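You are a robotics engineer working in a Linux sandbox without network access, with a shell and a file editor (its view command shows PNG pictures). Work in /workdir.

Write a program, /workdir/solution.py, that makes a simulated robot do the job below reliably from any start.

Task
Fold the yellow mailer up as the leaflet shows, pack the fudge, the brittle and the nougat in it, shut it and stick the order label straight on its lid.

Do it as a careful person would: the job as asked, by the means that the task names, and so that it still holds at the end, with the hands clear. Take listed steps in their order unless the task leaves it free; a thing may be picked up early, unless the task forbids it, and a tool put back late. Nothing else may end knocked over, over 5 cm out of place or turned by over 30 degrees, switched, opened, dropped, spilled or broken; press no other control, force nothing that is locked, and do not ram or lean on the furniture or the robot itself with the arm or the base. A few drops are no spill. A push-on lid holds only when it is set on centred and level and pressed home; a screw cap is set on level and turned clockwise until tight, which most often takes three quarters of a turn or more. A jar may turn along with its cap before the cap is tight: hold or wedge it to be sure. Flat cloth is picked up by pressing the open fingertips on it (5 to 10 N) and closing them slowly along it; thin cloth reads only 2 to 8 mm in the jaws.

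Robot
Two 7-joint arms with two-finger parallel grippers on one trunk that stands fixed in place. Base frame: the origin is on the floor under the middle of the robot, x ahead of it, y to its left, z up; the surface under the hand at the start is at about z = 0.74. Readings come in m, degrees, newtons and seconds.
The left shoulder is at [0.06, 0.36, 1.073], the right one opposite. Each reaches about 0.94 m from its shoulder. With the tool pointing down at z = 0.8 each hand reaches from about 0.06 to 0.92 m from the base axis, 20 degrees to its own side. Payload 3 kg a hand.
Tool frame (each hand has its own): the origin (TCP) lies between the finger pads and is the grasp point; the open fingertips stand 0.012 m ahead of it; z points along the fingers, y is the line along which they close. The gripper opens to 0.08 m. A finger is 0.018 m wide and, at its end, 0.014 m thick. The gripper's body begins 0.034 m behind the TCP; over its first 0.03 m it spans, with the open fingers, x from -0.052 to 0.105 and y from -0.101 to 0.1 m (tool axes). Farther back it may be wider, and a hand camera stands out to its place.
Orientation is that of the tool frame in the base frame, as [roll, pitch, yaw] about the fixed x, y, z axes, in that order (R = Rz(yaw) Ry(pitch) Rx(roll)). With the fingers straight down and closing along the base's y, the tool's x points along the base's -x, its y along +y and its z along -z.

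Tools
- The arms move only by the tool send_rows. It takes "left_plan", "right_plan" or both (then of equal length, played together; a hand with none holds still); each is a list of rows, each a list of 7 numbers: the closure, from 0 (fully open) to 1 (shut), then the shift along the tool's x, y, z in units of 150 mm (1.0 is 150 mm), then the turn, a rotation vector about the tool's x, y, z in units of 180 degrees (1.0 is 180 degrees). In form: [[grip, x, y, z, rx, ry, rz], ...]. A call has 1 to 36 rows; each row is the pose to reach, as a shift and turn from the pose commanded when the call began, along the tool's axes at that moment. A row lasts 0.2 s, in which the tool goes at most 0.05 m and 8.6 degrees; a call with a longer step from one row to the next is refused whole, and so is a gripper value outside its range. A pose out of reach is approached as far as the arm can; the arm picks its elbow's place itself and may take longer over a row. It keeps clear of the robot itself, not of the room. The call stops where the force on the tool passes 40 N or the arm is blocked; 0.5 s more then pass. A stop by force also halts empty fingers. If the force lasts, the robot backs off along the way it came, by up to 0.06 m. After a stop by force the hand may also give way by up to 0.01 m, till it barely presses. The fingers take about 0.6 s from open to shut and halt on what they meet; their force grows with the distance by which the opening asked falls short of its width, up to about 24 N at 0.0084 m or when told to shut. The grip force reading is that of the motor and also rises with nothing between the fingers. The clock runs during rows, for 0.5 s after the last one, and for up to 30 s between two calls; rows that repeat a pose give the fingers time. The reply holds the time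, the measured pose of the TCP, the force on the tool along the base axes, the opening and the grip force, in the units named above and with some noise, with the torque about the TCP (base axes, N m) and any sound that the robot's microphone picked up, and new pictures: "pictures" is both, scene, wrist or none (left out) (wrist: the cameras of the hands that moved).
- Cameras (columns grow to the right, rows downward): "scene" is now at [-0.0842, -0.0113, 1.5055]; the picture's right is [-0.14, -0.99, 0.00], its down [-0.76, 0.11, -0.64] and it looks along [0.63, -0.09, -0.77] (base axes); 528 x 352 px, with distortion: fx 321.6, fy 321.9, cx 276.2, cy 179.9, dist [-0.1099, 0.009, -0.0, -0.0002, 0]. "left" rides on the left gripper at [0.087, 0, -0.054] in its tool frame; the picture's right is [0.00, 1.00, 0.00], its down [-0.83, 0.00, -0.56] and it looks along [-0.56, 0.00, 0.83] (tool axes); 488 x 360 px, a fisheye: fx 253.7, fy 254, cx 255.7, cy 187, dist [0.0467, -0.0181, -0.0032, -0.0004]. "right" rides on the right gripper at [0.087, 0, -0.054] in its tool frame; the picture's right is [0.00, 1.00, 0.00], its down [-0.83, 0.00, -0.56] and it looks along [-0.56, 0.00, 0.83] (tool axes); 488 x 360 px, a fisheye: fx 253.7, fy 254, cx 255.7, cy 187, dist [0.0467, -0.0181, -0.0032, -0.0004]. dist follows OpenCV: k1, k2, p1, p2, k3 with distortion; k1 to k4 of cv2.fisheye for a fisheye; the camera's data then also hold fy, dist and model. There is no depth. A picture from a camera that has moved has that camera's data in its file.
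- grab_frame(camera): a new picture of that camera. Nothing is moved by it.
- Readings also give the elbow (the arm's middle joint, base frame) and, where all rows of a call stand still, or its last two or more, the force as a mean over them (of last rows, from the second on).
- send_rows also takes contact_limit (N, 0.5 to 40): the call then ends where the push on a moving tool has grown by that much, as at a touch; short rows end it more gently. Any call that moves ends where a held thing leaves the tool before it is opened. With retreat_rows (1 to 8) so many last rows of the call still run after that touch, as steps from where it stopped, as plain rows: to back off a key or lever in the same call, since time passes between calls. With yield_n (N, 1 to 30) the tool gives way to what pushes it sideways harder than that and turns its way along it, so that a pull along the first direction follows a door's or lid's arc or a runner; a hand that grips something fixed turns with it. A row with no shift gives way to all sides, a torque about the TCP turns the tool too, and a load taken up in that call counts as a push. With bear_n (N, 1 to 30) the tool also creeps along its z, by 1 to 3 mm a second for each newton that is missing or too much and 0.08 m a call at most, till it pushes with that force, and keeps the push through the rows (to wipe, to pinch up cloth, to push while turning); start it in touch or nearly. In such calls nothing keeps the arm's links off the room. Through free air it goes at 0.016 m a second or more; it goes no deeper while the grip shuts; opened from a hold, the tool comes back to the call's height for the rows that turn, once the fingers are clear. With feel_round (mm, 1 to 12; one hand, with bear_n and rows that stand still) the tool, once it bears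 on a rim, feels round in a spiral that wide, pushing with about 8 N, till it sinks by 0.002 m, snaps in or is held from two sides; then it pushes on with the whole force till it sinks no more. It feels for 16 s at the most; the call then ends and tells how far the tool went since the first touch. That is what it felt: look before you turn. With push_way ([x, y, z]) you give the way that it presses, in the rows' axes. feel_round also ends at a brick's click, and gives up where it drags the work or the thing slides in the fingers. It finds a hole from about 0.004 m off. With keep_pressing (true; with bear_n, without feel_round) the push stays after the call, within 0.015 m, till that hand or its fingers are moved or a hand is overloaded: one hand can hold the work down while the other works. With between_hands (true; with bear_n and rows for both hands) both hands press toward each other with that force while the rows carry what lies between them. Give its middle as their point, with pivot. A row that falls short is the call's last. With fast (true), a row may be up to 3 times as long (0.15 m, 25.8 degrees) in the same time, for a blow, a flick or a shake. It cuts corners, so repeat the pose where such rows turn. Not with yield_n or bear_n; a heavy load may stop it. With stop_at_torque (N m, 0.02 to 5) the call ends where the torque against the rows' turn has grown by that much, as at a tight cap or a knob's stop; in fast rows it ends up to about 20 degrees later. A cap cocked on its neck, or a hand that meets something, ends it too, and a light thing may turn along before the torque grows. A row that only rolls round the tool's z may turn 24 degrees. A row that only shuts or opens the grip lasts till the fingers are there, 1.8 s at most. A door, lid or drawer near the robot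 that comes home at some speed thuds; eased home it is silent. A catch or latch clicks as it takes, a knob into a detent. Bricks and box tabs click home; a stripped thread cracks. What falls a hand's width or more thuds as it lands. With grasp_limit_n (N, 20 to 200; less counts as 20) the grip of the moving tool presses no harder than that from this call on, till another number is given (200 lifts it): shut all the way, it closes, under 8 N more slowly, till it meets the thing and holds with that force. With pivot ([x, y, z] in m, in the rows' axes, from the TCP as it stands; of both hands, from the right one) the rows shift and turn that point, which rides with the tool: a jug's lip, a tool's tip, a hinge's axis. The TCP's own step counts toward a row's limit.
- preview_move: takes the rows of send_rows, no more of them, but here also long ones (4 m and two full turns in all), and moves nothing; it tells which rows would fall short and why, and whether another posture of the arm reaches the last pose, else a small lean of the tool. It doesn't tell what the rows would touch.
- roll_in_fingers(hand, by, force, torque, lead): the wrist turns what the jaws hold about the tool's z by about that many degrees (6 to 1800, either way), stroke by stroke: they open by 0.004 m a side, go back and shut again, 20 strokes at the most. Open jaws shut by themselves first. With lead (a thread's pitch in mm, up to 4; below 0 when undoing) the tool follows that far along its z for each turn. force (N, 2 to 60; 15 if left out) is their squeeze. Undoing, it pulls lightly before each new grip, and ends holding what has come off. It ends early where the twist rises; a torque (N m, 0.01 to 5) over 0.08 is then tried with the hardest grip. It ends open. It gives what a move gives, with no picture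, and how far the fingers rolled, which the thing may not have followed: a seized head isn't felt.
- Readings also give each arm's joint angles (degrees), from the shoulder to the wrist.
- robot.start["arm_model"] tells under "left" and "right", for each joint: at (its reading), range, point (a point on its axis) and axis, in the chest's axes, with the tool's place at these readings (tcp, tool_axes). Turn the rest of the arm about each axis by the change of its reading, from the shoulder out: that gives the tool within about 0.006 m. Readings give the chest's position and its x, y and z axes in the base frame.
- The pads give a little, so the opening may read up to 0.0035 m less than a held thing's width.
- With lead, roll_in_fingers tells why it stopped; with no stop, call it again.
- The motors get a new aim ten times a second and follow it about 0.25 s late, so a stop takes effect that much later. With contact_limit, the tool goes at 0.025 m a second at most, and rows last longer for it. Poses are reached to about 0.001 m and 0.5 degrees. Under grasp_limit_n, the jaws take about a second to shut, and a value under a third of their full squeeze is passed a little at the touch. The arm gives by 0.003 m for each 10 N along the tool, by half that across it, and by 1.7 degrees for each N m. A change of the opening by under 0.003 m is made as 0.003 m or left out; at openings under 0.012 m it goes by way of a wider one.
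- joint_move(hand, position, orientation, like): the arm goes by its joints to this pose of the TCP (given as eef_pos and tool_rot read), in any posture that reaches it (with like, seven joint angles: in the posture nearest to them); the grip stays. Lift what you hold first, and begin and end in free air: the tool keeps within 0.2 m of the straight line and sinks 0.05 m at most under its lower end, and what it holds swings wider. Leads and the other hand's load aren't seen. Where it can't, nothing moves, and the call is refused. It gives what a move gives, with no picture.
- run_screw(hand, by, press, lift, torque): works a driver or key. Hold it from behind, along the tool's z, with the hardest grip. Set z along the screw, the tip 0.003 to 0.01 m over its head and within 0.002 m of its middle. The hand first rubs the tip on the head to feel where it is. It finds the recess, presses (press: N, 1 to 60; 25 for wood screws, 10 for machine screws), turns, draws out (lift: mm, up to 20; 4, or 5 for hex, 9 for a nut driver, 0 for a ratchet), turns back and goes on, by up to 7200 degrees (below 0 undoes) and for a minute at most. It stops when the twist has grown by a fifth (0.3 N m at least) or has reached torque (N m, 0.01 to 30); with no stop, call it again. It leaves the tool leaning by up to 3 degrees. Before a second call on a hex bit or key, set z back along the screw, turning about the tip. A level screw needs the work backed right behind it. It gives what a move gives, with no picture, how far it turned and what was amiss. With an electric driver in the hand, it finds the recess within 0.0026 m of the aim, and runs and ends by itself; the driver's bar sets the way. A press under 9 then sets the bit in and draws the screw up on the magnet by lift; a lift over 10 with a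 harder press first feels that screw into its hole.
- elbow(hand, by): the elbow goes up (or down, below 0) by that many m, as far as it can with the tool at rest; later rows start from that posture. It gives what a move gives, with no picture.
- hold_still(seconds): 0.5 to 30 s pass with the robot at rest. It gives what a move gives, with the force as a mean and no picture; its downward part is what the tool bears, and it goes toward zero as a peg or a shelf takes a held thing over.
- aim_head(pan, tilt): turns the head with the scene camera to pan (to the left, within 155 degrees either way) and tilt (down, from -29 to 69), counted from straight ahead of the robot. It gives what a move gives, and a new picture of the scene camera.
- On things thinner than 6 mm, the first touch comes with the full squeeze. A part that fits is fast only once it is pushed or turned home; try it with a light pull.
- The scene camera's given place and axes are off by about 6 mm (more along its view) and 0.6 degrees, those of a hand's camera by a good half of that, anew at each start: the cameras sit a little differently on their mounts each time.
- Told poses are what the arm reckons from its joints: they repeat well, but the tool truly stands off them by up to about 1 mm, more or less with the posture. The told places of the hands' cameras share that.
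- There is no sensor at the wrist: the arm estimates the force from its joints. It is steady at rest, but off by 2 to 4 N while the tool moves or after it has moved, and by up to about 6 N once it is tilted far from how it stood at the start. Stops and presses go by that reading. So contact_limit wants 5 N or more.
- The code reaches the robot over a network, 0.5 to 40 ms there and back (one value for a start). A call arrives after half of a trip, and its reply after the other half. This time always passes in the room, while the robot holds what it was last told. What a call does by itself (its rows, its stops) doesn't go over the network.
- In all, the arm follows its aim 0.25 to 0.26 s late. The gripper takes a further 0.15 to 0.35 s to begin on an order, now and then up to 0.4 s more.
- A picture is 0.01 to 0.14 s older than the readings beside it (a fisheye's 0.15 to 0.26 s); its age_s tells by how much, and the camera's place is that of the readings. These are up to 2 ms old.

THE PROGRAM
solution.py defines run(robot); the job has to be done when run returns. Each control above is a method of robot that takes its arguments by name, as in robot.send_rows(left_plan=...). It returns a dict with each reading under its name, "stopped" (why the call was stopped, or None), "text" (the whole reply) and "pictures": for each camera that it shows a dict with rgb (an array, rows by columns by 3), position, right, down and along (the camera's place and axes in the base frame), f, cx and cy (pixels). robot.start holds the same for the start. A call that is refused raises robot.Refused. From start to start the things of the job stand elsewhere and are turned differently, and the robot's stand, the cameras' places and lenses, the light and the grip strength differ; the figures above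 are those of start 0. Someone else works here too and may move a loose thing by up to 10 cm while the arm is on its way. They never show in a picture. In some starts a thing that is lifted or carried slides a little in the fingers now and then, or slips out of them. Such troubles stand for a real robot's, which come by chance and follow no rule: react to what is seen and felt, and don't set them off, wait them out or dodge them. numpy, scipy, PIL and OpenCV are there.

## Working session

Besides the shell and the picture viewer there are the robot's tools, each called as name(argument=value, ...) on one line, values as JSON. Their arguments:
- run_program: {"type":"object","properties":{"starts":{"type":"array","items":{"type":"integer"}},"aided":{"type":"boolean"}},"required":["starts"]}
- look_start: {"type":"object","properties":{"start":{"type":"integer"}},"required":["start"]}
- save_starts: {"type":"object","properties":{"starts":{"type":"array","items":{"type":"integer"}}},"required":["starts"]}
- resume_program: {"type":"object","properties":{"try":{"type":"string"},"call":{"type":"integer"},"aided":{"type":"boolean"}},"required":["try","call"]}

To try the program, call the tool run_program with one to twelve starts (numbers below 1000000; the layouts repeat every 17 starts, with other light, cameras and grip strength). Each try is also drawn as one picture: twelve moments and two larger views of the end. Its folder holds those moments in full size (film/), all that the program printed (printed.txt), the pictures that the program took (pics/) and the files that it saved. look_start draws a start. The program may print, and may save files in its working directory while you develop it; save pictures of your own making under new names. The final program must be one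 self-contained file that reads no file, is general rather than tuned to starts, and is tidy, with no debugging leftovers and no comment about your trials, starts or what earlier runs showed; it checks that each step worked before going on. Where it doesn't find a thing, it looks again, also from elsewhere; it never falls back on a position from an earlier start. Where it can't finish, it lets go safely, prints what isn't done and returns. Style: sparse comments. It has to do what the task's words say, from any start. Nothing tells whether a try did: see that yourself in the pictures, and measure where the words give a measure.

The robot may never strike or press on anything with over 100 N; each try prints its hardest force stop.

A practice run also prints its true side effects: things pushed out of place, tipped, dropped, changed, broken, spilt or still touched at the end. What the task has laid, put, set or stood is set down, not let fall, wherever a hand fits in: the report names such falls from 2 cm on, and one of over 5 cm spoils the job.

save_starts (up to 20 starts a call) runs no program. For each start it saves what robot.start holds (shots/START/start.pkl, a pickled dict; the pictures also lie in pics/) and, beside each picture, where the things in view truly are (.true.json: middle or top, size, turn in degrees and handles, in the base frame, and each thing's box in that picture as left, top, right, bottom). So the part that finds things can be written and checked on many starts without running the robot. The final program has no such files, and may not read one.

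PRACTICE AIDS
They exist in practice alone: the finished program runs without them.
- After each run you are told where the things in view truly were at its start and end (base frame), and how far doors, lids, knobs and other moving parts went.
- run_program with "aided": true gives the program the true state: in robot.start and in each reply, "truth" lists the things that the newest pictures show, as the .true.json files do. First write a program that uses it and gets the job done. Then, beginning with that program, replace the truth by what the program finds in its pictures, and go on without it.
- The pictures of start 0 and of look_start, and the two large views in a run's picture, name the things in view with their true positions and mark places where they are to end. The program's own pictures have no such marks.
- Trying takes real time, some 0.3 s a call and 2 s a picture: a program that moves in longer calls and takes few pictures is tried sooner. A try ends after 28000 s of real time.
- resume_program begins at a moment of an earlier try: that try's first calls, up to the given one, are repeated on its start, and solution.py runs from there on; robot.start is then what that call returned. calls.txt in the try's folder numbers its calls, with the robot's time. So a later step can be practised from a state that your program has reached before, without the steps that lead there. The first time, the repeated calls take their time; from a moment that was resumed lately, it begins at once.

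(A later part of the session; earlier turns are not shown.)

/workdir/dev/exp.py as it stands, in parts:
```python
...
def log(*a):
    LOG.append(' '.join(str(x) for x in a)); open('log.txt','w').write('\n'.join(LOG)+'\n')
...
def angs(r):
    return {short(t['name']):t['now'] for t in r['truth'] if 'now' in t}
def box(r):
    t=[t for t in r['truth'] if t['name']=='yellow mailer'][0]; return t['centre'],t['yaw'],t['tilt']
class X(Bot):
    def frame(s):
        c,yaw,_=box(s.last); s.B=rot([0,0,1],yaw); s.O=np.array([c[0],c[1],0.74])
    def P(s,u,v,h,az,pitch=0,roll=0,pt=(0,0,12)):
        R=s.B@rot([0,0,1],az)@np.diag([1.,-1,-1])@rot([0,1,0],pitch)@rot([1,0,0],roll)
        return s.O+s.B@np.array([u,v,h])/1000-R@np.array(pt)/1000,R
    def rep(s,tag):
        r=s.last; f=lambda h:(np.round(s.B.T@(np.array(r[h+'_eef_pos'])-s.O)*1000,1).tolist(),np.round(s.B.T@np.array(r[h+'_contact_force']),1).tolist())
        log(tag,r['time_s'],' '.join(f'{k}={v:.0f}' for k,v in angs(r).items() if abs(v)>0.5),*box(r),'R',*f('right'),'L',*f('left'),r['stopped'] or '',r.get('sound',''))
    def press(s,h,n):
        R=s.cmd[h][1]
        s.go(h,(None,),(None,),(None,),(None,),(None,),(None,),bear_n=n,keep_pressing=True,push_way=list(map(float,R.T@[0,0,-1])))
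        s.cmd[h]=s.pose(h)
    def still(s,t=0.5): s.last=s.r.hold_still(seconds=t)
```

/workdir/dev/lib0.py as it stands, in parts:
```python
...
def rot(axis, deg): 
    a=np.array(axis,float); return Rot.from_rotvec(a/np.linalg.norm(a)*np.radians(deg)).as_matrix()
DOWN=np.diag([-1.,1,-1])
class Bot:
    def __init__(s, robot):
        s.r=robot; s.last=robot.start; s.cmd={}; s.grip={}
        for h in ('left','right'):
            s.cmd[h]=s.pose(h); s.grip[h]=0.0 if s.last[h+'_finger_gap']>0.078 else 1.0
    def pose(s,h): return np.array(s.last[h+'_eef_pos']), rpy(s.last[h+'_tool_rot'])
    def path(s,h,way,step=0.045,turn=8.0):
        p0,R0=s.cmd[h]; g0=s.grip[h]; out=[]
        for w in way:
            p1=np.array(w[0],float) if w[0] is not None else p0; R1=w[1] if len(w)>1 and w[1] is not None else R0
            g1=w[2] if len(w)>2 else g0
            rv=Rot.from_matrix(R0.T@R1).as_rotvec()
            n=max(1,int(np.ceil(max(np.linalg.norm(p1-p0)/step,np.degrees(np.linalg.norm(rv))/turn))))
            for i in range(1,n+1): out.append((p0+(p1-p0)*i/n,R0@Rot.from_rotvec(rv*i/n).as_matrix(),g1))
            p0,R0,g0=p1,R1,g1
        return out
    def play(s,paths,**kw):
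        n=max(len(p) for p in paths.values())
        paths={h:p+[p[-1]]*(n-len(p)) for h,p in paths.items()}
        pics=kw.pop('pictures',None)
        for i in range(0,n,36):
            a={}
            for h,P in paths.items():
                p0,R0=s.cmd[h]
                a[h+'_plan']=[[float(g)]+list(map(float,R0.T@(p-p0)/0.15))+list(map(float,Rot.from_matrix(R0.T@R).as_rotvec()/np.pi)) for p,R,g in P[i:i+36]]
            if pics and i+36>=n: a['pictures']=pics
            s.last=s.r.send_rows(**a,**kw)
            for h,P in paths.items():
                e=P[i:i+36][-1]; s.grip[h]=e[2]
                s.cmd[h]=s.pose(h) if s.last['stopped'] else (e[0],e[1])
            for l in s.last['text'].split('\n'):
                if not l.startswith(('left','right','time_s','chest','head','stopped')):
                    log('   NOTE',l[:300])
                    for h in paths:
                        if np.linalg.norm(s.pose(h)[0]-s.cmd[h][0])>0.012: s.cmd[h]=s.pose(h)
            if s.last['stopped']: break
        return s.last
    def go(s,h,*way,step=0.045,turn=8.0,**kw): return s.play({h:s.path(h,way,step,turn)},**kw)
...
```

run_program(starts=[14], aided=true)

```text
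start 14: the program ran to its end; ended at 13 s after 9 calls; force stops 1, the hardest at 40 N; side effects: sw box is still touched; picture: runs/011_start14/film.png
truly, at the start (base frame, m): yellow mailer middle [0.534, 0.005, 0.741], turned -74.0 degrees; fudge middle [0.683, 0.345, 0.748], turned 5.0 degrees; yellow mailer inside top [0.538, 0.006, 0.743], turned -74.0 degrees; brittle middle [0.585, 0.244, 0.748], turned -4.0 degrees; nougat middle [0.494, 0.308, 0.748], turned -106.0 degrees; order label middle [0.578, -0.385, 0.815], turned -61.0 degrees; yellow mailer right front ear middle [0.483, -0.136, 0.741], turned to -0.0 degrees (shut 90.0, open 0.0); yellow mailer right outer wall middle [0.569, -0.118, 0.741], turned to -0.0 degrees (shut 90.0, open 0.0); yellow mailer right wall top middle [0.578, -0.15, 0.741], turned to 0.0 degrees (shut 90.0, open 0.0); yellow mailer right inner wall middle [0.587, -0.181, 0.741], turned to 0.0 degrees (shut 90.0, open 0.0); yellow mailer left inner wall middle [0.481, 0.191, 0.741], turned to 0.0 degrees (shut 90.0, open 0.0); yellow mailer left back ear middle [0.585, 0.145, 0.741], turned to 0.0 degrees (shut 90.0, open 0.0); yellow mailer left wall top middle [0.49, 0.159, 0.741], turned to 0.0 degrees (shut 90.0, open 0.0); yellow mailer front wall middle [0.449, -0.019, 0.741], turned to 0.0 degrees (shut 90.0, open 0.0); yellow mailer right back ear middle [0.651, -0.088, 0.741], turned to 0.0 degrees (shut 90.0, open 0.0); yellow mailer left lid wing middle [0.674, 0.158, 0.741], turned to 0.0 degrees (shut 90.0, open 0.0)
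truly, at the end (base frame, m): yellow mailer middle [0.542, 0.008, 0.741], turned -74.0 degrees; fudge middle [0.683, 0.345, 0.748], turned 5.0 degrees; yellow mailer inside top [0.546, 0.009, 0.743], turned -74.0 degrees; brittle middle [0.585, 0.244, 0.748], turned -4.0 degrees; nougat middle [0.494, 0.308, 0.748], turned -106.0 degrees; order label middle [0.578, -0.385, 0.815], turned -61.0 degrees; yellow mailer front wall middle [0.457, -0.017, 0.742], turned to 0.8 degrees (shut 90.0, open 0.0); yellow mailer right front ear middle [0.492, -0.133, 0.742], turned to 0.0 degrees (shut 90.0, open 0.0); yellow mailer right outer wall middle [0.577, -0.115, 0.742], turned to 0.0 degrees (shut 90.0, open 0.0); yellow mailer right wall top middle [0.587, -0.147, 0.742], turned to -0.0 degrees (shut 90.0, open 0.0); yellow mailer right inner wall middle [0.596, -0.178, 0.742], turned to -0.0 degrees (shut 90.0, open 0.0); yellow mailer left front ear middle [0.424, 0.1, 0.742], turned to 0.0 degrees (shut 90.0, open 0.0); yellow mailer back wall middle [0.627, 0.033, 0.742], turned to -0.0 degrees (shut 90.0, open 0.0); yellow mailer right back ear middle [0.659, -0.084, 0.742], turned to 0.0 degrees (shut 90.0, open 0.0); yellow mailer left outer wall middle [0.506, 0.131, 0.742], turned to 0.0 degrees (shut 90.0, open 0.0); yellow mailer left wall top middle [0.497, 0.163, 0.742], turned to 0.0 degrees (shut 90.0, open 0.0)
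truly, parts that move: yellow mailer right front ear turns from 90 (shut) to 0 (open) degrees: -0 at the start, -0 to -0 on the way, 0 at the end; yellow mailer right outer wall turns from 90 (shut) to 0 (open) degrees: -0 at the start, -0 to -0 on the way, 0 at the end; yellow mailer right wall top turns from 90 (shut) to 0 (open) degrees: 0 at the start, 0 to 0 on the way, -0 at the end; yellow mailer right inner wall turns from 90 (shut) to 0 (open) degrees: 0 at the start, 0 to 0 on the way, -0 at the end; yellow mailer left inner wall turns from 90 (shut) to 0 (open) degrees: 0 at the start, 0 to 0 on the way, 0 at the end; yellow mailer left back ear turns from 90 (shut) to 0 (open) degrees: 0 at the start, 0 to 0 on the way, 0 at the end; yellow mailer left wall top turns from 90 (shut) to 0 (open) degrees: 0 at the start, 0 to 0 on the way, 0 at the end; yellow mailer front wall turns from 90 (shut) to 0 (open) degrees: 0 at the start, 0 to 2.6 on the way, 0.8 at the end
```

```bash
cd /workdir; for d in $(ls -d runs/* | tail -1); do echo $d; cat $d/log.txt | cut -c1-250; done
```

```text
runs/011_start14
edge 5.7  [0.535, 0.005, 0.742] -74.0 0 R [55.2, -83.1, 15.9] [-0.1, -1.5, 0.9] L [-59.9, -123.4, 185.3] [-2.3, -2.3, -1.2]  
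press 6.6  [0.536, 0.005, 0.741] -74.0 0 R [55.4, -81.5, 13.9] [1.4, -5.4, 16.6] L [-60.0, -123.6, 185.5] [-1.8, -3.5, -0.8]  
squeeze 7.8  [0.536, 0.005, 0.741] -74.0 0 R [55.4, -81.5, 13.9] [1.8, -4.6, 17.3] L [-59.9, -123.7, 185.4] [-1.9, -3.4, -0.7]  
0.0699 7.6 [-0.04, 0.02, 0.09]
up2 9.1 fw=3 [0.536, 0.006, 0.741] -74.0 0 R [54.9, -80.4, 15.5] [1.3, -6.7, 17.0] L [-59.9, -123.8, 185.4] [-2.1, -1.5, -0.7]  
0.0692 5.4 [0.25, -0.8, 0.06]
   NOTE stops so far: 1, the hardest at 40 N
up5 10.4 fw=1 [0.542, 0.008, 0.741] -74.0 0 R [55.8, -79.4, 16.4] [-0.8, 1.3, -0.2] L [-59.8, -123.4, 185.4] [-0.5, -0.4, -0.7] stopped in row 2 (right hand): the force on the tool passed its limit at 40 N (the readings are from after the stop); the 
0.0711 0.0 [0.02, -0.03, -0.08]
   NOTE stops so far: 1, the hardest at 40 N
up9 11.7 fw=1 [0.542, 0.008, 0.741] -74.0 0 R [54.7, -76.5, 20.0] [1.3, 3.5, 12.2] L [-59.8, -123.4, 185.4] [0.0, -2.5, -0.5]  
0.0642 1.0 [0.21, -0.66, 0.08]
   NOTE stops so far: 1, the hardest at 40 N
up14 12.6 fw=1 [0.542, 0.008, 0.741] -74.0 0 R [54.8, -74.5, 23.8] [-0.1, 0.2, 13.4] L [-60.0, -123.6, 185.4] [-2.2, -1.4, -0.2]  
0.0635 0.1 [0.06, -0.65, 0.09]
```

```bash
cd /workdir; python3 - <<'E'
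s=open('dev/lib0.py').read()
a=s.index("            rv=Rot.from_matrix(R0.T@R1)"); e=s.index("            p0,R0,g0=p1,R1,g1")
s=s[:a]+"""            a0,a1=split(R0,h),split(R1,h)
            n=max(1,int(np.ceil(max(np.linalg.norm(p1-p0)/step,1.1*np.degrees(np.linalg.norm(a1-a0))/turn))))
            for i in range(1,n+1): out.append((p0+(p1-p0)*i/n,join(a0+(a1-a0)*i/n),g1))
"""+s[e:]
s=s.replace("class Bot:","""def split(R,h):
    z=-R[:,2]; ax=np.cross([0,0,1],z); n=np.linalg.norm(ax); sw=ax/max(n,1e-9)*np.arctan2(n,z[2])
    x=Rot.from_rotvec(-sw).apply(R[:,0]); mid=np.radians(105 if h=='left' else -105)
    return np.array([sw[0],sw[1],(np.arctan2(x[1],x[0])-mid+np.pi)%(2*np.pi)-np.pi+mid])
def join(a): return Rot.from_rotvec([a[0],a[1],0]).as_matrix()@rot([0,0,1],np.degrees(a[2]))@np.diag([1.,-1,-1])
class Bot:""")
s=s.replace("""        for i in range(0,n,36):
""","""        N=20 if max(np.linalg.norm(split(P[-1][1],h)-split(s.cmd[h][1],h)) for h,P in paths.items())>2.8 else 36
        for i in range(0,n,N):
""").replace("i+36","i+N").replace("'head','stopped')","'head','stopped','stops so')")
open('dev/lib0.py','w').write(s)
E
cat > dev/e9.py <<'E'
def run(robot):
    b=X(robot); b.frame(); P=b.P; rep=b.rep
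    yaw=box(b.last)[1]
    # local frame: the panel lies toward -v, hinge at v=-H
    side=yaw==-76
    if not side: H,L,lp,ls,pin,sco,m=59,58.5,55,-60,'right','left',1
    else:
        H,L,lp,ls,pin,sco,m=157,62.5,-38,40,'left','right',-1; b.B=b.B@rot([0,0,1],90)
    def ori(az,lean,up):
        R=b.B@rot([0,1,0],lean*m)@rot([1,0,0],up)@rot([0,0,1],az+(90-90*m))@np.diag([1.,-1,-1]); return R
    def T(u,v,h,R,pt): # pt given along local u, v, and tool z
        s=np.sign((b.B.T@R)[1,1]); sx=np.sign((b.B.T@R)[0,0])*m
        return b.O+b.B@np.array([u,v,h])/1000-R@np.array([sx*pt[0],s*pt[1],pt[2]])/1000,R
    def Q(d,h,up,pt): return T(lp,-H-d,h,ori(0,0,-up),pt)
    W=L+12; g=1-W/80; Bi=(0,-W/2,12); Ao=(0,W/2+14,12)
    lean=-15 if not side else -22
    def S(v,h,a=38): return T(ls,v,h,ori(180,lean,a),(-9,-40,12))
    H2=59 if not side else 98
    hold=lambda h:T(lp,-H2+22,h,ori(0,12,0),(9,-40,12))
    e=-H-L
    if yaw==-86:
        ls=-40; lp=45
        def S(v,h,a=38): return T(ls,v,h,ori(180,lean if a else 0,a),(-9 if a else 0,-40,12))
        hold=lambda h:T(lp,-H2+22,h,ori(0,24,0),(9,-40,12))
        def S2(v,h,a): return T(ls,v,h,ori(180,0,a),(0,-40,12))
        b.play({pin:b.path(pin,[hold(100)]),sco:b.path(sco,[S2(e-20,150,4)])})
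        b.go(pin,hold(10),hold(3),pictures='wrist'); b.press(pin,25); rep('hold')
        b.go(sco,S2(e-5,20,4),S2(e-5,5,4),S2(e-5,0.3,4),S2(e-2,0.3,4),S2(e,0.3,4)); rep('pre')
        a0=0
        for a1 in (0,4,10,20,32,45,60):
            am=np.radians((a0+a1)/2); p,R=b.cmd[sco]
            way=list(map(float,R.T@b.B@[0,np.cos(am),-np.sin(am)]))
            d=lambda a:b.B@np.array([0,-np.cos(np.radians(a)),np.sin(np.radians(a))])*0.0585
            b.go(sco,*[(p+d(a)-d(a0),R) for a in np.linspace(a0,a1,6)[1:]],bear_n=8,push_way=way); b.cmd[sco]=b.pose(sco); rep('arc%d'%a1)
            a0=a1
            if a1>=10 and angs(b.last)['fw']<3: return
        b.go(sco,S2(e-15,60,4),step=0.005); rep('off')
        b.go(sco,S(e-20,9.6),S(e+6,9.6))
    else:
        b.play({pin:b.path(pin,[(*Q(L+5,100,-4,Bi),g)]),sco:b.path(sco,[S(-H-L-30,150)])})
        b.go(pin,Q(L+5,20,-4,Bi),Q(L+5,5,-4,Bi),pictures='wrist')
        b.go(pin,Q(L+5,1.0,-4,Bi),Q(L+2,1.0,-4,Bi),Q(L-0.5,1.0,-4,Bi)); rep('edge')
        b.go(pin,Q(L-0.5,-2,-2.5,Bi),Q(L-0.5,-6,-1.5,Bi)); rep('press')
        b.go(pin,(None,None,g+3.3/80)); rep('squeeze'); log(b.last[pin+'_finger_gap'],b.last[pin+'_grip_force'],b.last[pin+'_ft_torque'])
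        for k,ups in enumerate(((0,1,2),(3,4,5),(6,7.5,9),(11,12.5,14))):
            b.go(pin,*[(*Q(-26.5,-5.5,up,Ao),g+3.3/80) for up in ups]); rep('up%d'%ups[-1]); log(b.last[pin+'_finger_gap'],b.last[pin+'_grip_force'],b.last[pin+'_ft_torque'])
        if max(angs(b.last).values())<5: return
        b.go(sco,S(e-20,60),S(e-20,9.6),S(e+1,9.6),S(e+6,9.6),S(e+8,13)); rep('scoop')
        b.go(pin,(None,None,g-3/80)); rep('open')
        b.go(pin,Q(-26.5,60,14,Ao)); rep('off')
        b.go(pin,(*hold(60),0.0),hold(10),hold(3),hold(-3)); rep('hold')
    def arc(a,r=42): return S(-H2-r*np.cos(np.radians(a))-1.5*np.sin(np.radians(a)),1.5+r*np.sin(np.radians(a))-1.5*np.cos(np.radians(a)),float(np.clip(80-a,0.01,38)))
    if not side:
        b.go(sco,S(e+14,20),step=0.005); rep('30')
        b.go(sco,S(e+6,10),step=0.005); rep('off')
        for a in (60,90,115,140):
            b.go(sco,S(e+14,20),*[arc(x) for x in range(45,a,15)],arc(a),step=0.02); rep('push%d'%a)
            b.go(sco,*[arc(x) for x in range(a-20,30,-20)],S(e+6,10),step=0.02); rep('off')
    else:
        b.go(sco,S(e+20,25),S(e+40,40),step=0.005); rep('a')
        b.go(sco,S(e+70,40),step=0.005); rep('b')
        b.go(sco,arc(60),step=0.005); rep('c')
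        b.go(sco,arc(75),arc(90),step=0.005); rep('d')
        b.go(sco,arc(60),S(e+70,30),S(e+30,12),S(e+8,10),step=0.01); rep('off')
    b.still(3); rep('wait')
E
cat dev/lib0.py dev/exp.py dev/e9.py > solution.py
```

```text
(no output)
```

run_program(starts=[14,6,2], aided=true)

```text
start 14: the program ran to its end; ended at 13 s after 9 calls; force stops 1, the hardest at 40 N; side effects: sw box is still touched; picture: runs/012_start14/film.png
truly, at the start (base frame, m): yellow mailer middle [0.534, 0.005, 0.741], turned -74.0 degrees; fudge middle [0.683, 0.345, 0.748], turned 5.0 degrees; yellow mailer inside top [0.538, 0.006, 0.743], turned -74.0 degrees; brittle middle [0.585, 0.244, 0.748], turned -4.0 degrees; nougat middle [0.494, 0.308, 0.748], turned -106.0 degrees; order label middle [0.578, -0.385, 0.815], turned -61.0 degrees; yellow mailer right front ear middle [0.483, -0.136, 0.741], turned to -0.0 degrees (shut 90.0, open 0.0); yellow mailer right outer wall middle [0.569, -0.118, 0.741], turned to -0.0 degrees (shut 90.0, open 0.0); yellow mailer right wall top middle [0.578, -0.15, 0.741], turned to 0.0 degrees (shut 90.0, open 0.0); yellow mailer right inner wall middle [0.587, -0.181, 0.741], turned to 0.0 degrees (shut 90.0, open 0.0); yellow mailer left inner wall middle [0.481, 0.191, 0.741], turned to 0.0 degrees (shut 90.0, open 0.0); yellow mailer left back ear middle [0.585, 0.145, 0.741], turned to 0.0 degrees (shut 90.0, open 0.0); yellow mailer left wall top middle [0.49, 0.159, 0.741], turned to 0.0 degrees (shut 90.0, open 0.0); yellow mailer front wall middle [0.449, -0.019, 0.741], turned to 0.0 degrees (shut 90.0, open 0.0); yellow mailer right back ear middle [0.651, -0.088, 0.741], turned to 0.0 degrees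 (shut 90.0, open 0.0); yellow mailer left lid wing middle [0.674, 0.158, 0.741], turned to 0.0 degrees (shut 90.0, open 0.0)
truly, at the end (base frame, m): yellow mailer middle [0.538, 0.006, 0.741], turned -74.0 degrees; fudge middle [0.683, 0.345, 0.748], turned 5.0 degrees; yellow mailer inside top [0.542, 0.007, 0.743], turned -74.0 degrees; brittle middle [0.585, 0.244, 0.748], turned -4.0 degrees; nougat middle [0.494, 0.308, 0.748], turned -106.0 degrees; order label middle [0.578, -0.385, 0.815], turned -61.0 degrees; yellow mailer front wall middle [0.453, -0.019, 0.742], turned to 0.2 degrees (shut 90.0, open 0.0); yellow mailer right front ear middle [0.488, -0.135, 0.742], turned to 0.0 degrees (shut 90.0, open 0.0); yellow mailer right outer wall middle [0.573, -0.117, 0.742], turned to 0.0 degrees (shut 90.0, open 0.0); yellow mailer right wall top middle [0.583, -0.149, 0.742], turned to 0.0 degrees (shut 90.0, open 0.0); yellow mailer right inner wall middle [0.592, -0.18, 0.742], turned to 0.0 degrees (shut 90.0, open 0.0); yellow mailer left front ear middle [0.42, 0.098, 0.742], turned to 0.0 degrees (shut 90.0, open 0.0); yellow mailer back wall middle [0.623, 0.031, 0.741], turned to -0.0 degrees (shut 90.0, open 0.0); yellow mailer right back ear middle [0.655, -0.086, 0.742], turned to 0.0 degrees (shut 90.0, open 0.0); yellow mailer left outer wall middle [0.502, 0.129, 0.742], turned to 0.0 degrees (shut 90.0, open 0.0); yellow mailer left wall top middle [0.493, 0.16, 0.742], turned to -0.0 degrees (shut 90.0, open 0.0)
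truly, parts that move: yellow mailer right front ear turns from 90 (shut) to 0 (open) degrees: -0 at the start, -0 to -0 on the way, 0 at the end; yellow mailer right outer wall turns from 90 (shut) to 0 (open) degrees: -0 at the start, -0 to -0 on the way, 0 at the end; yellow mailer right wall top turns from 90 (shut) to 0 (open) degrees: 0 at the start, 0 to 0 on the way, 0 at the end; yellow mailer right inner wall turns from 90 (shut) to 0 (open) degrees: 0 at the start, 0 to 0 on the way, 0 at the end; yellow mailer left inner wall turns from 90 (shut) to 0 (open) degrees: 0 at the start, 0 to 0 on the way, 0 at the end; yellow mailer left back ear turns from 90 (shut) to 0 (open) degrees: 0 at the start, 0 to 0 on the way, 0 at the end; yellow mailer left wall top turns from 90 (shut) to 0 (open) degrees: 0 at the start, 0 to 0 on the way, -0 at the end; yellow mailer front wall turns from 90 (shut) to 0 (open) degrees: 0 at the start, 0 to 0.2 on the way, 0.2 at the end

start 6: the program ran to its end; ended at 14 s after 10 calls; force stops 0; side effects: none; picture: runs/012_start6/film.png
truly, at the start (base frame, m): yellow mailer middle [0.479, -0.021, 0.741], turned -76.0 degrees; fudge middle [0.636, 0.371, 0.748], turned 168.0 degrees; yellow mailer inside top [0.483, -0.02, 0.743], turned -76.0 degrees; brittle middle [0.42, 0.389, 0.748], turned 137.0 degrees; nougat middle [0.687, 0.223, 0.748], turned -11.0 degrees; order label middle [0.699, -0.276, 0.815], turned -83.0 degrees; yellow mailer right outer wall middle [0.51, -0.145, 0.741], turned to -0.0 degrees (shut 90.0, open 0.0); yellow mailer right wall top middle [0.518, -0.177, 0.741], turned to 0.0 degrees (shut 90.0, open 0.0); yellow mailer right back ear middle [0.593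, -0.117, 0.741], turned to 0.0 degrees (shut 90.0, open 0.0); yellow mailer right inner wall middle [0.526, -0.209, 0.741], turned to 0.0 degrees (shut 90.0, open 0.0); yellow mailer right front ear middle [0.424, -0.16, 0.741], turned to -0.0 degrees (shut 90.0, open 0.0); yellow mailer back wall middle [0.565, 0.0, 0.741], turned to -0.0 degrees (shut 90.0, open 0.0); yellow mailer front wall middle [0.394, -0.043, 0.741], turned to 0.0 degrees (shut 90.0, open 0.0); yellow mailer right lid wing middle [0.677, -0.084, 0.741], turned to 0.0 degrees (shut 90.0, open 0.0); yellow mailer lid middle [0.649, 0.022, 0.741], turned to -0.0 degrees (shut 90.0, open 0.0); yellow mailer left outer wall middle [0.448, 0.103, 0.741], turned to -0.0 degrees (shut 90.0, open 0.0)
truly, at the end (base frame, m): yellow mailer middle [0.479, -0.021, 0.741], turned -76.0 degrees; fudge middle [0.636, 0.371, 0.748], turned 168.0 degrees; yellow mailer inside top [0.483, -0.02, 0.743], turned -76.0 degrees; brittle middle [0.42, 0.389, 0.748], turned 137.0 degrees; nougat middle [0.687, 0.223, 0.748], turned -11.0 degrees; order label middle [0.699, -0.276, 0.815], turned -83.0 degrees; yellow mailer back wall middle [0.565, 0.0, 0.741], turned to -0.0 degrees (shut 90.0, open 0.0); yellow mailer right outer wall middle [0.51, -0.145, 0.741], turned to -0.0 degrees (shut 90.0, open 0.0); yellow mailer right back ear middle [0.593, -0.117, 0.741], turned to 0.0 degrees (shut 90.0, open 0.0); yellow mailer front wall middle [0.394, -0.043, 0.741], turned to 0.0 degrees (shut 90.0, open 0.0); yellow mailer right wall top middle [0.518, -0.177, 0.741], turned to 0.0 degrees (shut 90.0, open 0.0); yellow mailer right front ear middle [0.424, -0.16, 0.741], turned to -0.0 degrees (shut 90.0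, open 0.0); yellow mailer lid middle [0.649, 0.022, 0.741], turned to -0.0 degrees (shut 90.0, open 0.0); yellow mailer left outer wall middle [0.448, 0.103, 0.741], turned to -0.0 degrees (shut 90.0, open 0.0); yellow mailer left back ear middle [0.534, 0.118, 0.741], turned to 0.0 degrees (shut 90.0, open 0.0); yellow mailer right inner wall middle [0.526, -0.209, 0.741], turned to 0.0 degrees (shut 90.0, open 0.0)
truly, parts that move: yellow mailer right outer wall turns from 90 (shut) to 0 (open) degrees: -0 at the start, -0 to -0 on the way, -0 at the end; yellow mailer right wall top turns from 90 (shut) to 0 (open) degrees: 0 at the start, 0 to 0 on the way, 0 at the end; yellow mailer right back ear turns from 90 (shut) to 0 (open) degrees: 0 at the start, 0 to 0 on the way, 0 at the end; yellow mailer right inner wall turns from 90 (shut) to 0 (open) degrees: 0 at the start, 0 to 0 on the way, 0 at the end; yellow mailer right front ear turns from 90 (shut) to 0 (open) degrees: -0 at the start, -0 to -0 on the way, -0 at the end; yellow mailer back wall turns from 90 (shut) to 0 (open) degrees: -0 at the start, -0 to -0 on the way, -0 at the end; yellow mailer front wall turns from 90 (shut) to 0 (open) degrees: 0 at the start, 0 to 0 on the way, 0 at the end; yellow mailer right lid wing turns from 90 (shut) to 0 (open) degrees: 0 at the start, 0 to 0 on the way, 0 at the end

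start 2: the program ran to its end; ended at 13 s after 7 calls; force stops 0; side effects: sw box is still touched; picture: runs/012_start2/film.png
truly, at the start (base frame, m): yellow mailer middle [0.526, -0.197, 0.741], turned -86.0 degrees; fudge middle [0.398, 0.11, 0.748], turned -161.0 degrees; yellow mailer inside top [0.53, -0.197, 0.743], turned -86.0 degrees; brittle middle [0.562, 0.176, 0.748], turned 29.0 degrees; nougat middle [0.71, 0.135, 0.748], turned -116.0 degrees; order label middle [0.62, -0.479, 0.815], turned -62.0 degrees; yellow mailer right front ear middle [0.448, -0.324, 0.741], turned to -0.0 degrees (shut 90.0, open 0.0); yellow mailer right outer wall middle [0.535, -0.325, 0.741], turned to -0.0 degrees (shut 90.0, open 0.0); yellow mailer front wall middle [0.438, -0.203, 0.741], turned to 0.0 degrees (shut 90.0, open 0.0); yellow mailer right wall top middle [0.537, -0.357, 0.741], turned to 0.0 degrees (shut 90.0, open 0.0); yellow mailer right inner wall middle [0.54, -0.39, 0.741], turned to 0.0 degrees (shut 90.0, open 0.0); yellow mailer left inner wall middle [0.512, -0.004, 0.741], turned to 0.0 degrees (shut 90.0, open 0.0); yellow mailer left wall top middle [0.515, -0.037, 0.741], turned to 0.0 degrees (shut 90.0, open 0.0); yellow mailer right back ear middle [0.622, -0.312, 0.741], turned to 0.0 degrees (shut 90.0, open 0.0); yellow mailer left outer wall middle [0.517, -0.069, 0.741], turned to -0.0 degrees (shut 90.0, open 0.0); yellow mailer back wall middle [0.615, -0.191, 0.741], turned to -0.0 degrees (shut 90.0, open 0.0)
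truly, at the end (base frame, m): yellow mailer middle [0.526, -0.197, 0.741], turned -86.0 degrees; fudge middle [0.398, 0.11, 0.748], turned -161.0 degrees; yellow mailer inside top [0.53, -0.197, 0.743], turned -86.0 degrees; brittle middle [0.562, 0.176, 0.748], turned 29.0 degrees; nougat middle [0.71, 0.135, 0.748], turned -116.0 degrees; order label middle [0.62, -0.479, 0.815], turned -62.0 degrees; yellow mailer left outer wall middle [0.517, -0.07, 0.741], turned to -0.0 degrees (shut 90.0, open 0.0); yellow mailer right front ear middle [0.448, -0.324, 0.742], turned to 0.0 degrees (shut 90.0, open 0.0); yellow mailer right outer wall middle [0.535, -0.325, 0.741], turned to 0.0 degrees (shut 90.0, open 0.0); yellow mailer front wall middle [0.438, -0.204, 0.742], turned to 0.0 degrees (shut 90.0, open 0.0); yellow mailer left front ear middle [0.431, -0.083, 0.742], turned to -0.0 degrees (shut 90.0, open 0.0); yellow mailer left wall top middle [0.515, -0.037, 0.741], turned to -0.0 degrees (shut 90.0, open 0.0); yellow mailer right wall top middle [0.538, -0.358, 0.742], turned to -0.0 degrees (shut 90.0, open 0.0); yellow mailer left back ear middle [0.604, -0.07, 0.742], turned to 0.0 degrees (shut 90.0, open 0.0); yellow mailer left inner wall middle [0.512, -0.005, 0.741], turned to 0.0 degrees (shut 90.0, open 0.0); yellow mailer right inner wall middle [0.54, -0.39, 0.742], turned to -0.0 degrees (shut 90.0, open 0.0)
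truly, parts that move: yellow mailer right front ear turns from 90 (shut) to 0 (open) degrees: -0 at the start, -0 to -0 on the way, 0 at the end; yellow mailer right outer wall turns from 90 (shut) to 0 (open) degrees: -0 at the start, -0 to -0 on the way, 0 at the end; yellow mailer front wall turns from 90 (shut) to 0 (open) degrees: 0 at the start, 0 to 0 on the way, 0 at the end; yellow mailer right wall top turns from 90 (shut) to 0 (open) degrees: 0 at the start, 0 to 0 on the way, -0 at the end; yellow mailer right inner wall turns from 90 (shut) to 0 (open) degrees: 0 at the start, 0 to 0 on the way, -0 at the end; yellow mailer left inner wall turns from 90 (shut) to 0 (open) degrees: 0 at the start, 0 to 0 on the way, 0 at the end; yellow mailer left wall top turns from 90 (shut) to 0 (open) degrees: 0 at the start, 0 to 0 on the way, -0 at the end; yellow mailer right back ear turns from 90 (shut) to 0 (open) degrees: 0 at the start, 0 to 0 on the way, 0 at the end
```

```bash
cd /workdir; for d in $(ls -d runs/* | tail -3); do echo $d; cat $d/log.txt | cut -c1-220; done
```

```text
runs/012_start14
edge 5.8  [0.534, 0.005, 0.742] -74.0 0 R [55.4, -83.4, 15.7] [-0.3, -1.8, 2.5] L [-60.2, -123.6, 185.4] [-3.8, -3.4, -0.7]  
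press 6.8  [0.535, 0.005, 0.741] -74.0 0 R [55.2, -81.9, 14.1] [1.6, -4.5, 17.4] L [-60.4, -124.0, 185.6] [-3.4, -3.1, -1.0]  
squeeze 8.1  [0.535, 0.005, 0.741] -74.0 0 R [55.1, -81.8, 14.1] [1.8, -6.4, 19.1] L [-60.2, -124.0, 185.6] [-3.1, -3.1, -1.2]  
0.0699 7.5 [-0.07, 0.04, 0.0]
up2 8.9  [0.537, 0.006, 0.742] -74.0 0 R [55.1, -81.5, 14.6] [-1.8, -0.3, 1.5] L [-60.2, -123.6, 185.4] [-1.7, -3.3, -0.8] stopped in row 2 (right hand): the force on the tool passed its limit at 40 N (the readings are f
0.0673 0.0 [0.07, -0.15, 0.06]
up5 10.4  [0.538, 0.006, 0.741] -74.0 0 R [54.2, -78.6, 17.4] [1.0, -2.8, 16.2] L [-60.3, -123.9, 185.5] [-0.8, -0.4, -1.1]  
0.0665 0.2 [0.17, -0.62, 0.0]
up9 11.9  [0.538, 0.006, 0.741] -74.0 0 R [54.1, -77.2, 20.1] [0.5, -3.2, 14.1] L [-60.3, -123.9, 185.5] [-0.9, -1.6, -1.8]  
0.0665 0.1 [0.15, -0.71, 0.0]
up14 13.1  [0.538, 0.006, 0.741] -74.0 0 R [54.3, -75.5, 23.6] [-0.1, -3.9, 15.1] L [-60.2, -123.9, 185.6] [-0.6, -1.9, -2.1]  
0.0661 0.1 [0.21, -0.62, -0.02]
runs/012_start2
hold 6.7  [0.526, -0.197, 0.741] -86.0 0 R [64.5, -37.6, 32.1] [-0.5, -0.5, -0.8] L [-76.6, -82.3, 183.7] [-1.4, -0.7, -0.6]  
pre 8.6  [0.526, -0.197, 0.741] -86.0 0 R [65.2, -38.7, 21.2] [-2.2, -2.0, 9.2] L [-78.2, -64.2, 34.1] [-1.6, -0.4, -0.7]  
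arc0 10.1  [0.526, -0.197, 0.741] -86.0 0 R [65.2, -38.7, 21.2] [-2.0, -2.1, 9.8] L [-81.1, -48.2, 33.8] [-0.4, -0.2, -0.8]  
arc4 11.6  [0.526, -0.197, 0.741] -86.0 0 R [65.2, -38.7, 21.2] [-2.0, -1.9, 9.3] L [-81.1, -32.3, 37.1] [-0.3, 0.3, -0.7]  
arc10 13.2  [0.526, -0.197, 0.741] -86.0 0 R [65.2, -38.7, 21.2] [-1.8, -2.4, 9.9] L [-81.2, -18.1, 42.2] [-0.0, -1.6, -0.2]  
runs/012_start6
edge 7.1  [0.479, -0.021, 0.741] -76.0 0 R [-3.9, -175.7, 230.7] [-0.5, 0.1, 0.5] L [25.0, -32.7, 61.3] [-0.2, -0.1, -0.5]  
press 8.0  [0.479, -0.021, 0.741] -76.0 0 R [-3.9, -175.7, 230.7] [-0.5, 0.1, 0.5] L [24.6, -32.4, 52.3] [0.6, -1.6, -0.4]  
squeeze 9.2  [0.479, -0.021, 0.741] -76.0 0 R [-3.9, -175.6, 230.7] [-0.4, 0.2, 0.5] L [24.6, -32.4, 52.3] [0.7, -1.1, -0.5]  
0.071 0.1 [0.22, 0.23, -0.02]
up2 10.3  [0.479, -0.021, 0.741] -76.0 0 R [-3.9, -175.6, 230.7] [-0.5, 0.1, 0.3] L [25.7, -31.7, 53.6] [-0.4, -1.5, -1.1]  
0.071 0.0 [0.24, 0.15, -0.18]
up5 11.4  [0.479, -0.021, 0.741] -76.0 0 R [-3.8, -175.7, 230.6] [-0.5, -0.1, 0.3] L [24.6, -30.8, 56.2] [0.6, -0.9, -1.2]  
0.071 0.1 [0.1, 0.18, -0.28]
up9 12.5  [0.479, -0.021, 0.741] -76.0 0 R [-4.0, -175.5, 230.8] [-0.6, -0.0, 0.6] L [25.2, -28.8, 59.4] [0.7, 0.2, -0.4]  
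0.071 0.0 [0.09, 0.17, -0.17]
up14 13.7  [0.479, -0.021, 0.741] -76.0 0 R [-3.9, -175.7, 230.6] [-0.7, -0.2, 0.4] L [25.4, -27.5, 63.6] [0.6, -1.5, 0.5]  
0.071 0.0 [0.15, 0.25, -0.16]
```

```bash
cd /workdir; ls; ls dev runs; cat dev/lib0.py; cat dev/exp.py
```

```text
dev
pics
runs
shots
solution.py
start0
v
dev:
e1.py
e2.py
e3.py
e4.py
e5.py
e6.py
e7.py
e8.py
e9.py
exp.py
lib0.py
vis.py

runs:
002_start4
003_start13
004_start1
005_start1
006_start1
007_start1
007_start14
008_start1
008_start14
008_start6
009_start14
009_start3
009_start6
010_start1
010_start8
011_start14
012_start14
012_start2
012_start6
import numpy as np, cv2, json, pickle
from scipy.spatial.transform import Rotation as Rot

def rpy(a): return Rot.from_euler('xyz', a, degrees=True).as_matrix()
def rot(axis, deg): 
    a=np.array(axis,float); return Rot.from_rotvec(a/np.linalg.norm(a)*np.radians(deg)).as_matrix()
DOWN=np.diag([-1.,1,-1])
def split(R,h):
    z=-R[:,2]; ax=np.cross([0,0,1],z); n=np.linalg.norm(ax); sw=ax/max(n,1e-9)*np.arctan2(n,z[2])
    x=Rot.from_rotvec(-sw).apply(R[:,0]); mid=np.radians(105 if h=='left' else -105)
    return np.array([sw[0],sw[1],(np.arctan2(x[1],x[0])-mid+np.pi)%(2*np.pi)-np.pi+mid])
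def join(a): return Rot.from_rotvec([a[0],a[1],0]).as_matrix()@rot([0,0,1],np.degrees(a[2]))@np.diag([1.,-1,-1])
class Bot:
    def __init__(s, robot):
        s.r=robot; s.last=robot.start; s.cmd={}; s.grip={}
        for h in ('left','right'):
            s.cmd[h]=s.pose(h); s.grip[h]=0.0 if s.last[h+'_finger_gap']>0.078 else 1.0
    def pose(s,h): return np.array(s.last[h+'_eef_pos']), rpy(s.last[h+'_tool_rot'])
    def path(s,h,way,step=0.045,turn=8.0):
        p0,R0=s.cmd[h]; g0=s.grip[h]; out=[]
        for w in way:
            p1=np.array(w[0],float) if w[0] is not None else p0; R1=w[1] if len(w)>1 and w[1] is not None else R0
            g1=w[2] if len(w)>2 else g0
            a0,a1=split(R0,h),split(R1,h)
            n=max(1,int(np.ceil(max(np.linalg.norm(p1-p0)/step,1.1*np.degrees(np.linalg.norm(a1-a0))/turn))))
            for i in range(1,n+1): out.append((p0+(p1-p0)*i/n,join(a0+(a1-a0)*i/n),g1))
            p0,R0,g0=p1,R1,g1
        return out
    def play(s,paths,**kw):
        n=max(len(p) for p in paths.values())
        paths={h:p+[p[-1]]*(n-len(p)) for h,p in paths.items()}
        pics=kw.pop('pictures',None)
        N=20 if max(np.linalg.norm(split(P[-1][1],h)-split(s.cmd[h][1],h)) for h,P in paths.items())>2.8 else 36
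        for i in range(0,n,N):
            a={}
            for h,P in paths.items():
                p0,R0=s.cmd[h]
                a[h+'_plan']=[[float(g)]+list(map(float,R0.T@(p-p0)/0.15))+list(map(float,Rot.from_matrix(R0.T@R).as_rotvec()/np.pi)) for p,R,g in P[i:i+N]]
            if pics and i+N>=n: a['pictures']=pics
            s.last=s.r.send_rows(**a,**kw)
            for h,P in paths.items():
                e=P[i:i+N][-1]; s.grip[h]=e[2]
                s.cmd[h]=s.pose(h) if s.last['stopped'] else (e[0],e[1])
            for l in s.last['text'].split('\n'):
                if not l.startswith(('left','right','time_s','chest','head','stopped','stops so')):
                    log('   NOTE',l[:300])
                    for h in paths:
                        if np.linalg.norm(s.pose(h)[0]-s.cmd[h][0])>0.012: s.cmd[h]=s.pose(h)
            if s.last['stopped']: break
        return s.last
    def go(s,h,*way,step=0.045,turn=8.0,**kw): return s.play({h:s.path(h,way,step,turn)},**kw)
    def show(s,tag=''):
        L=s.last
        print(tag,'t',L['time_s'],*[f"| {h[0]} {L[h+'_eef_pos']} {L[h+'_tool_rot']} F{L[h+'_contact_force']} gap {L[h+'_finger_gap']}" for h in ('left','right')])
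LOG=[]
def log(*a):
    LOG.append(' '.join(str(x) for x in a)); open('log.txt','w').write('\n'.join(LOG)+'\n')
def short(n): return ''.join(w[0] for w in n[14:].split())
def angs(r):
    return {short(t['name']):t['now'] for t in r['truth'] if 'now' in t}
def box(r):
    t=[t for t in r['truth'] if t['name']=='yellow mailer'][0]; return t['centre'],t['yaw'],t['tilt']
class X(Bot):
    def frame(s):
        c,yaw,_=box(s.last); s.B=rot([0,0,1],yaw); s.O=np.array([c[0],c[1],0.74])
    def P(s,u,v,h,az,pitch=0,roll=0,pt=(0,0,12)):
        R=s.B@rot([0,0,1],az)@np.diag([1.,-1,-1])@rot([0,1,0],pitch)@rot([1,0,0],roll)
        return s.O+s.B@np.array([u,v,h])/1000-R@np.array(pt)/1000,R
    def rep(s,tag):
        r=s.last; f=lambda h:(np.round(s.B.T@(np.array(r[h+'_eef_pos'])-s.O)*1000,1).tolist(),np.round(s.B.T@np.array(r[h+'_contact_force']),1).tolist())
        log(tag,r['time_s'],' '.join(f'{k}={v:.0f}' for k,v in angs(r).items() if abs(v)>0.5),*box(r),'R',*f('right'),'L',*f('left'),r['stopped'] or '',r.get('sound',''))
    def press(s,h,n):
        R=s.cmd[h][1]
        s.go(h,(None,),(None,),(None,),(None,),(None,),(None,),bear_n=n,keep_pressing=True,push_way=list(map(float,R.T@[0,0,-1])))
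        s.cmd[h]=s.pose(h)
    def still(s,t=0.5): s.last=s.r.hold_still(seconds=t)
```

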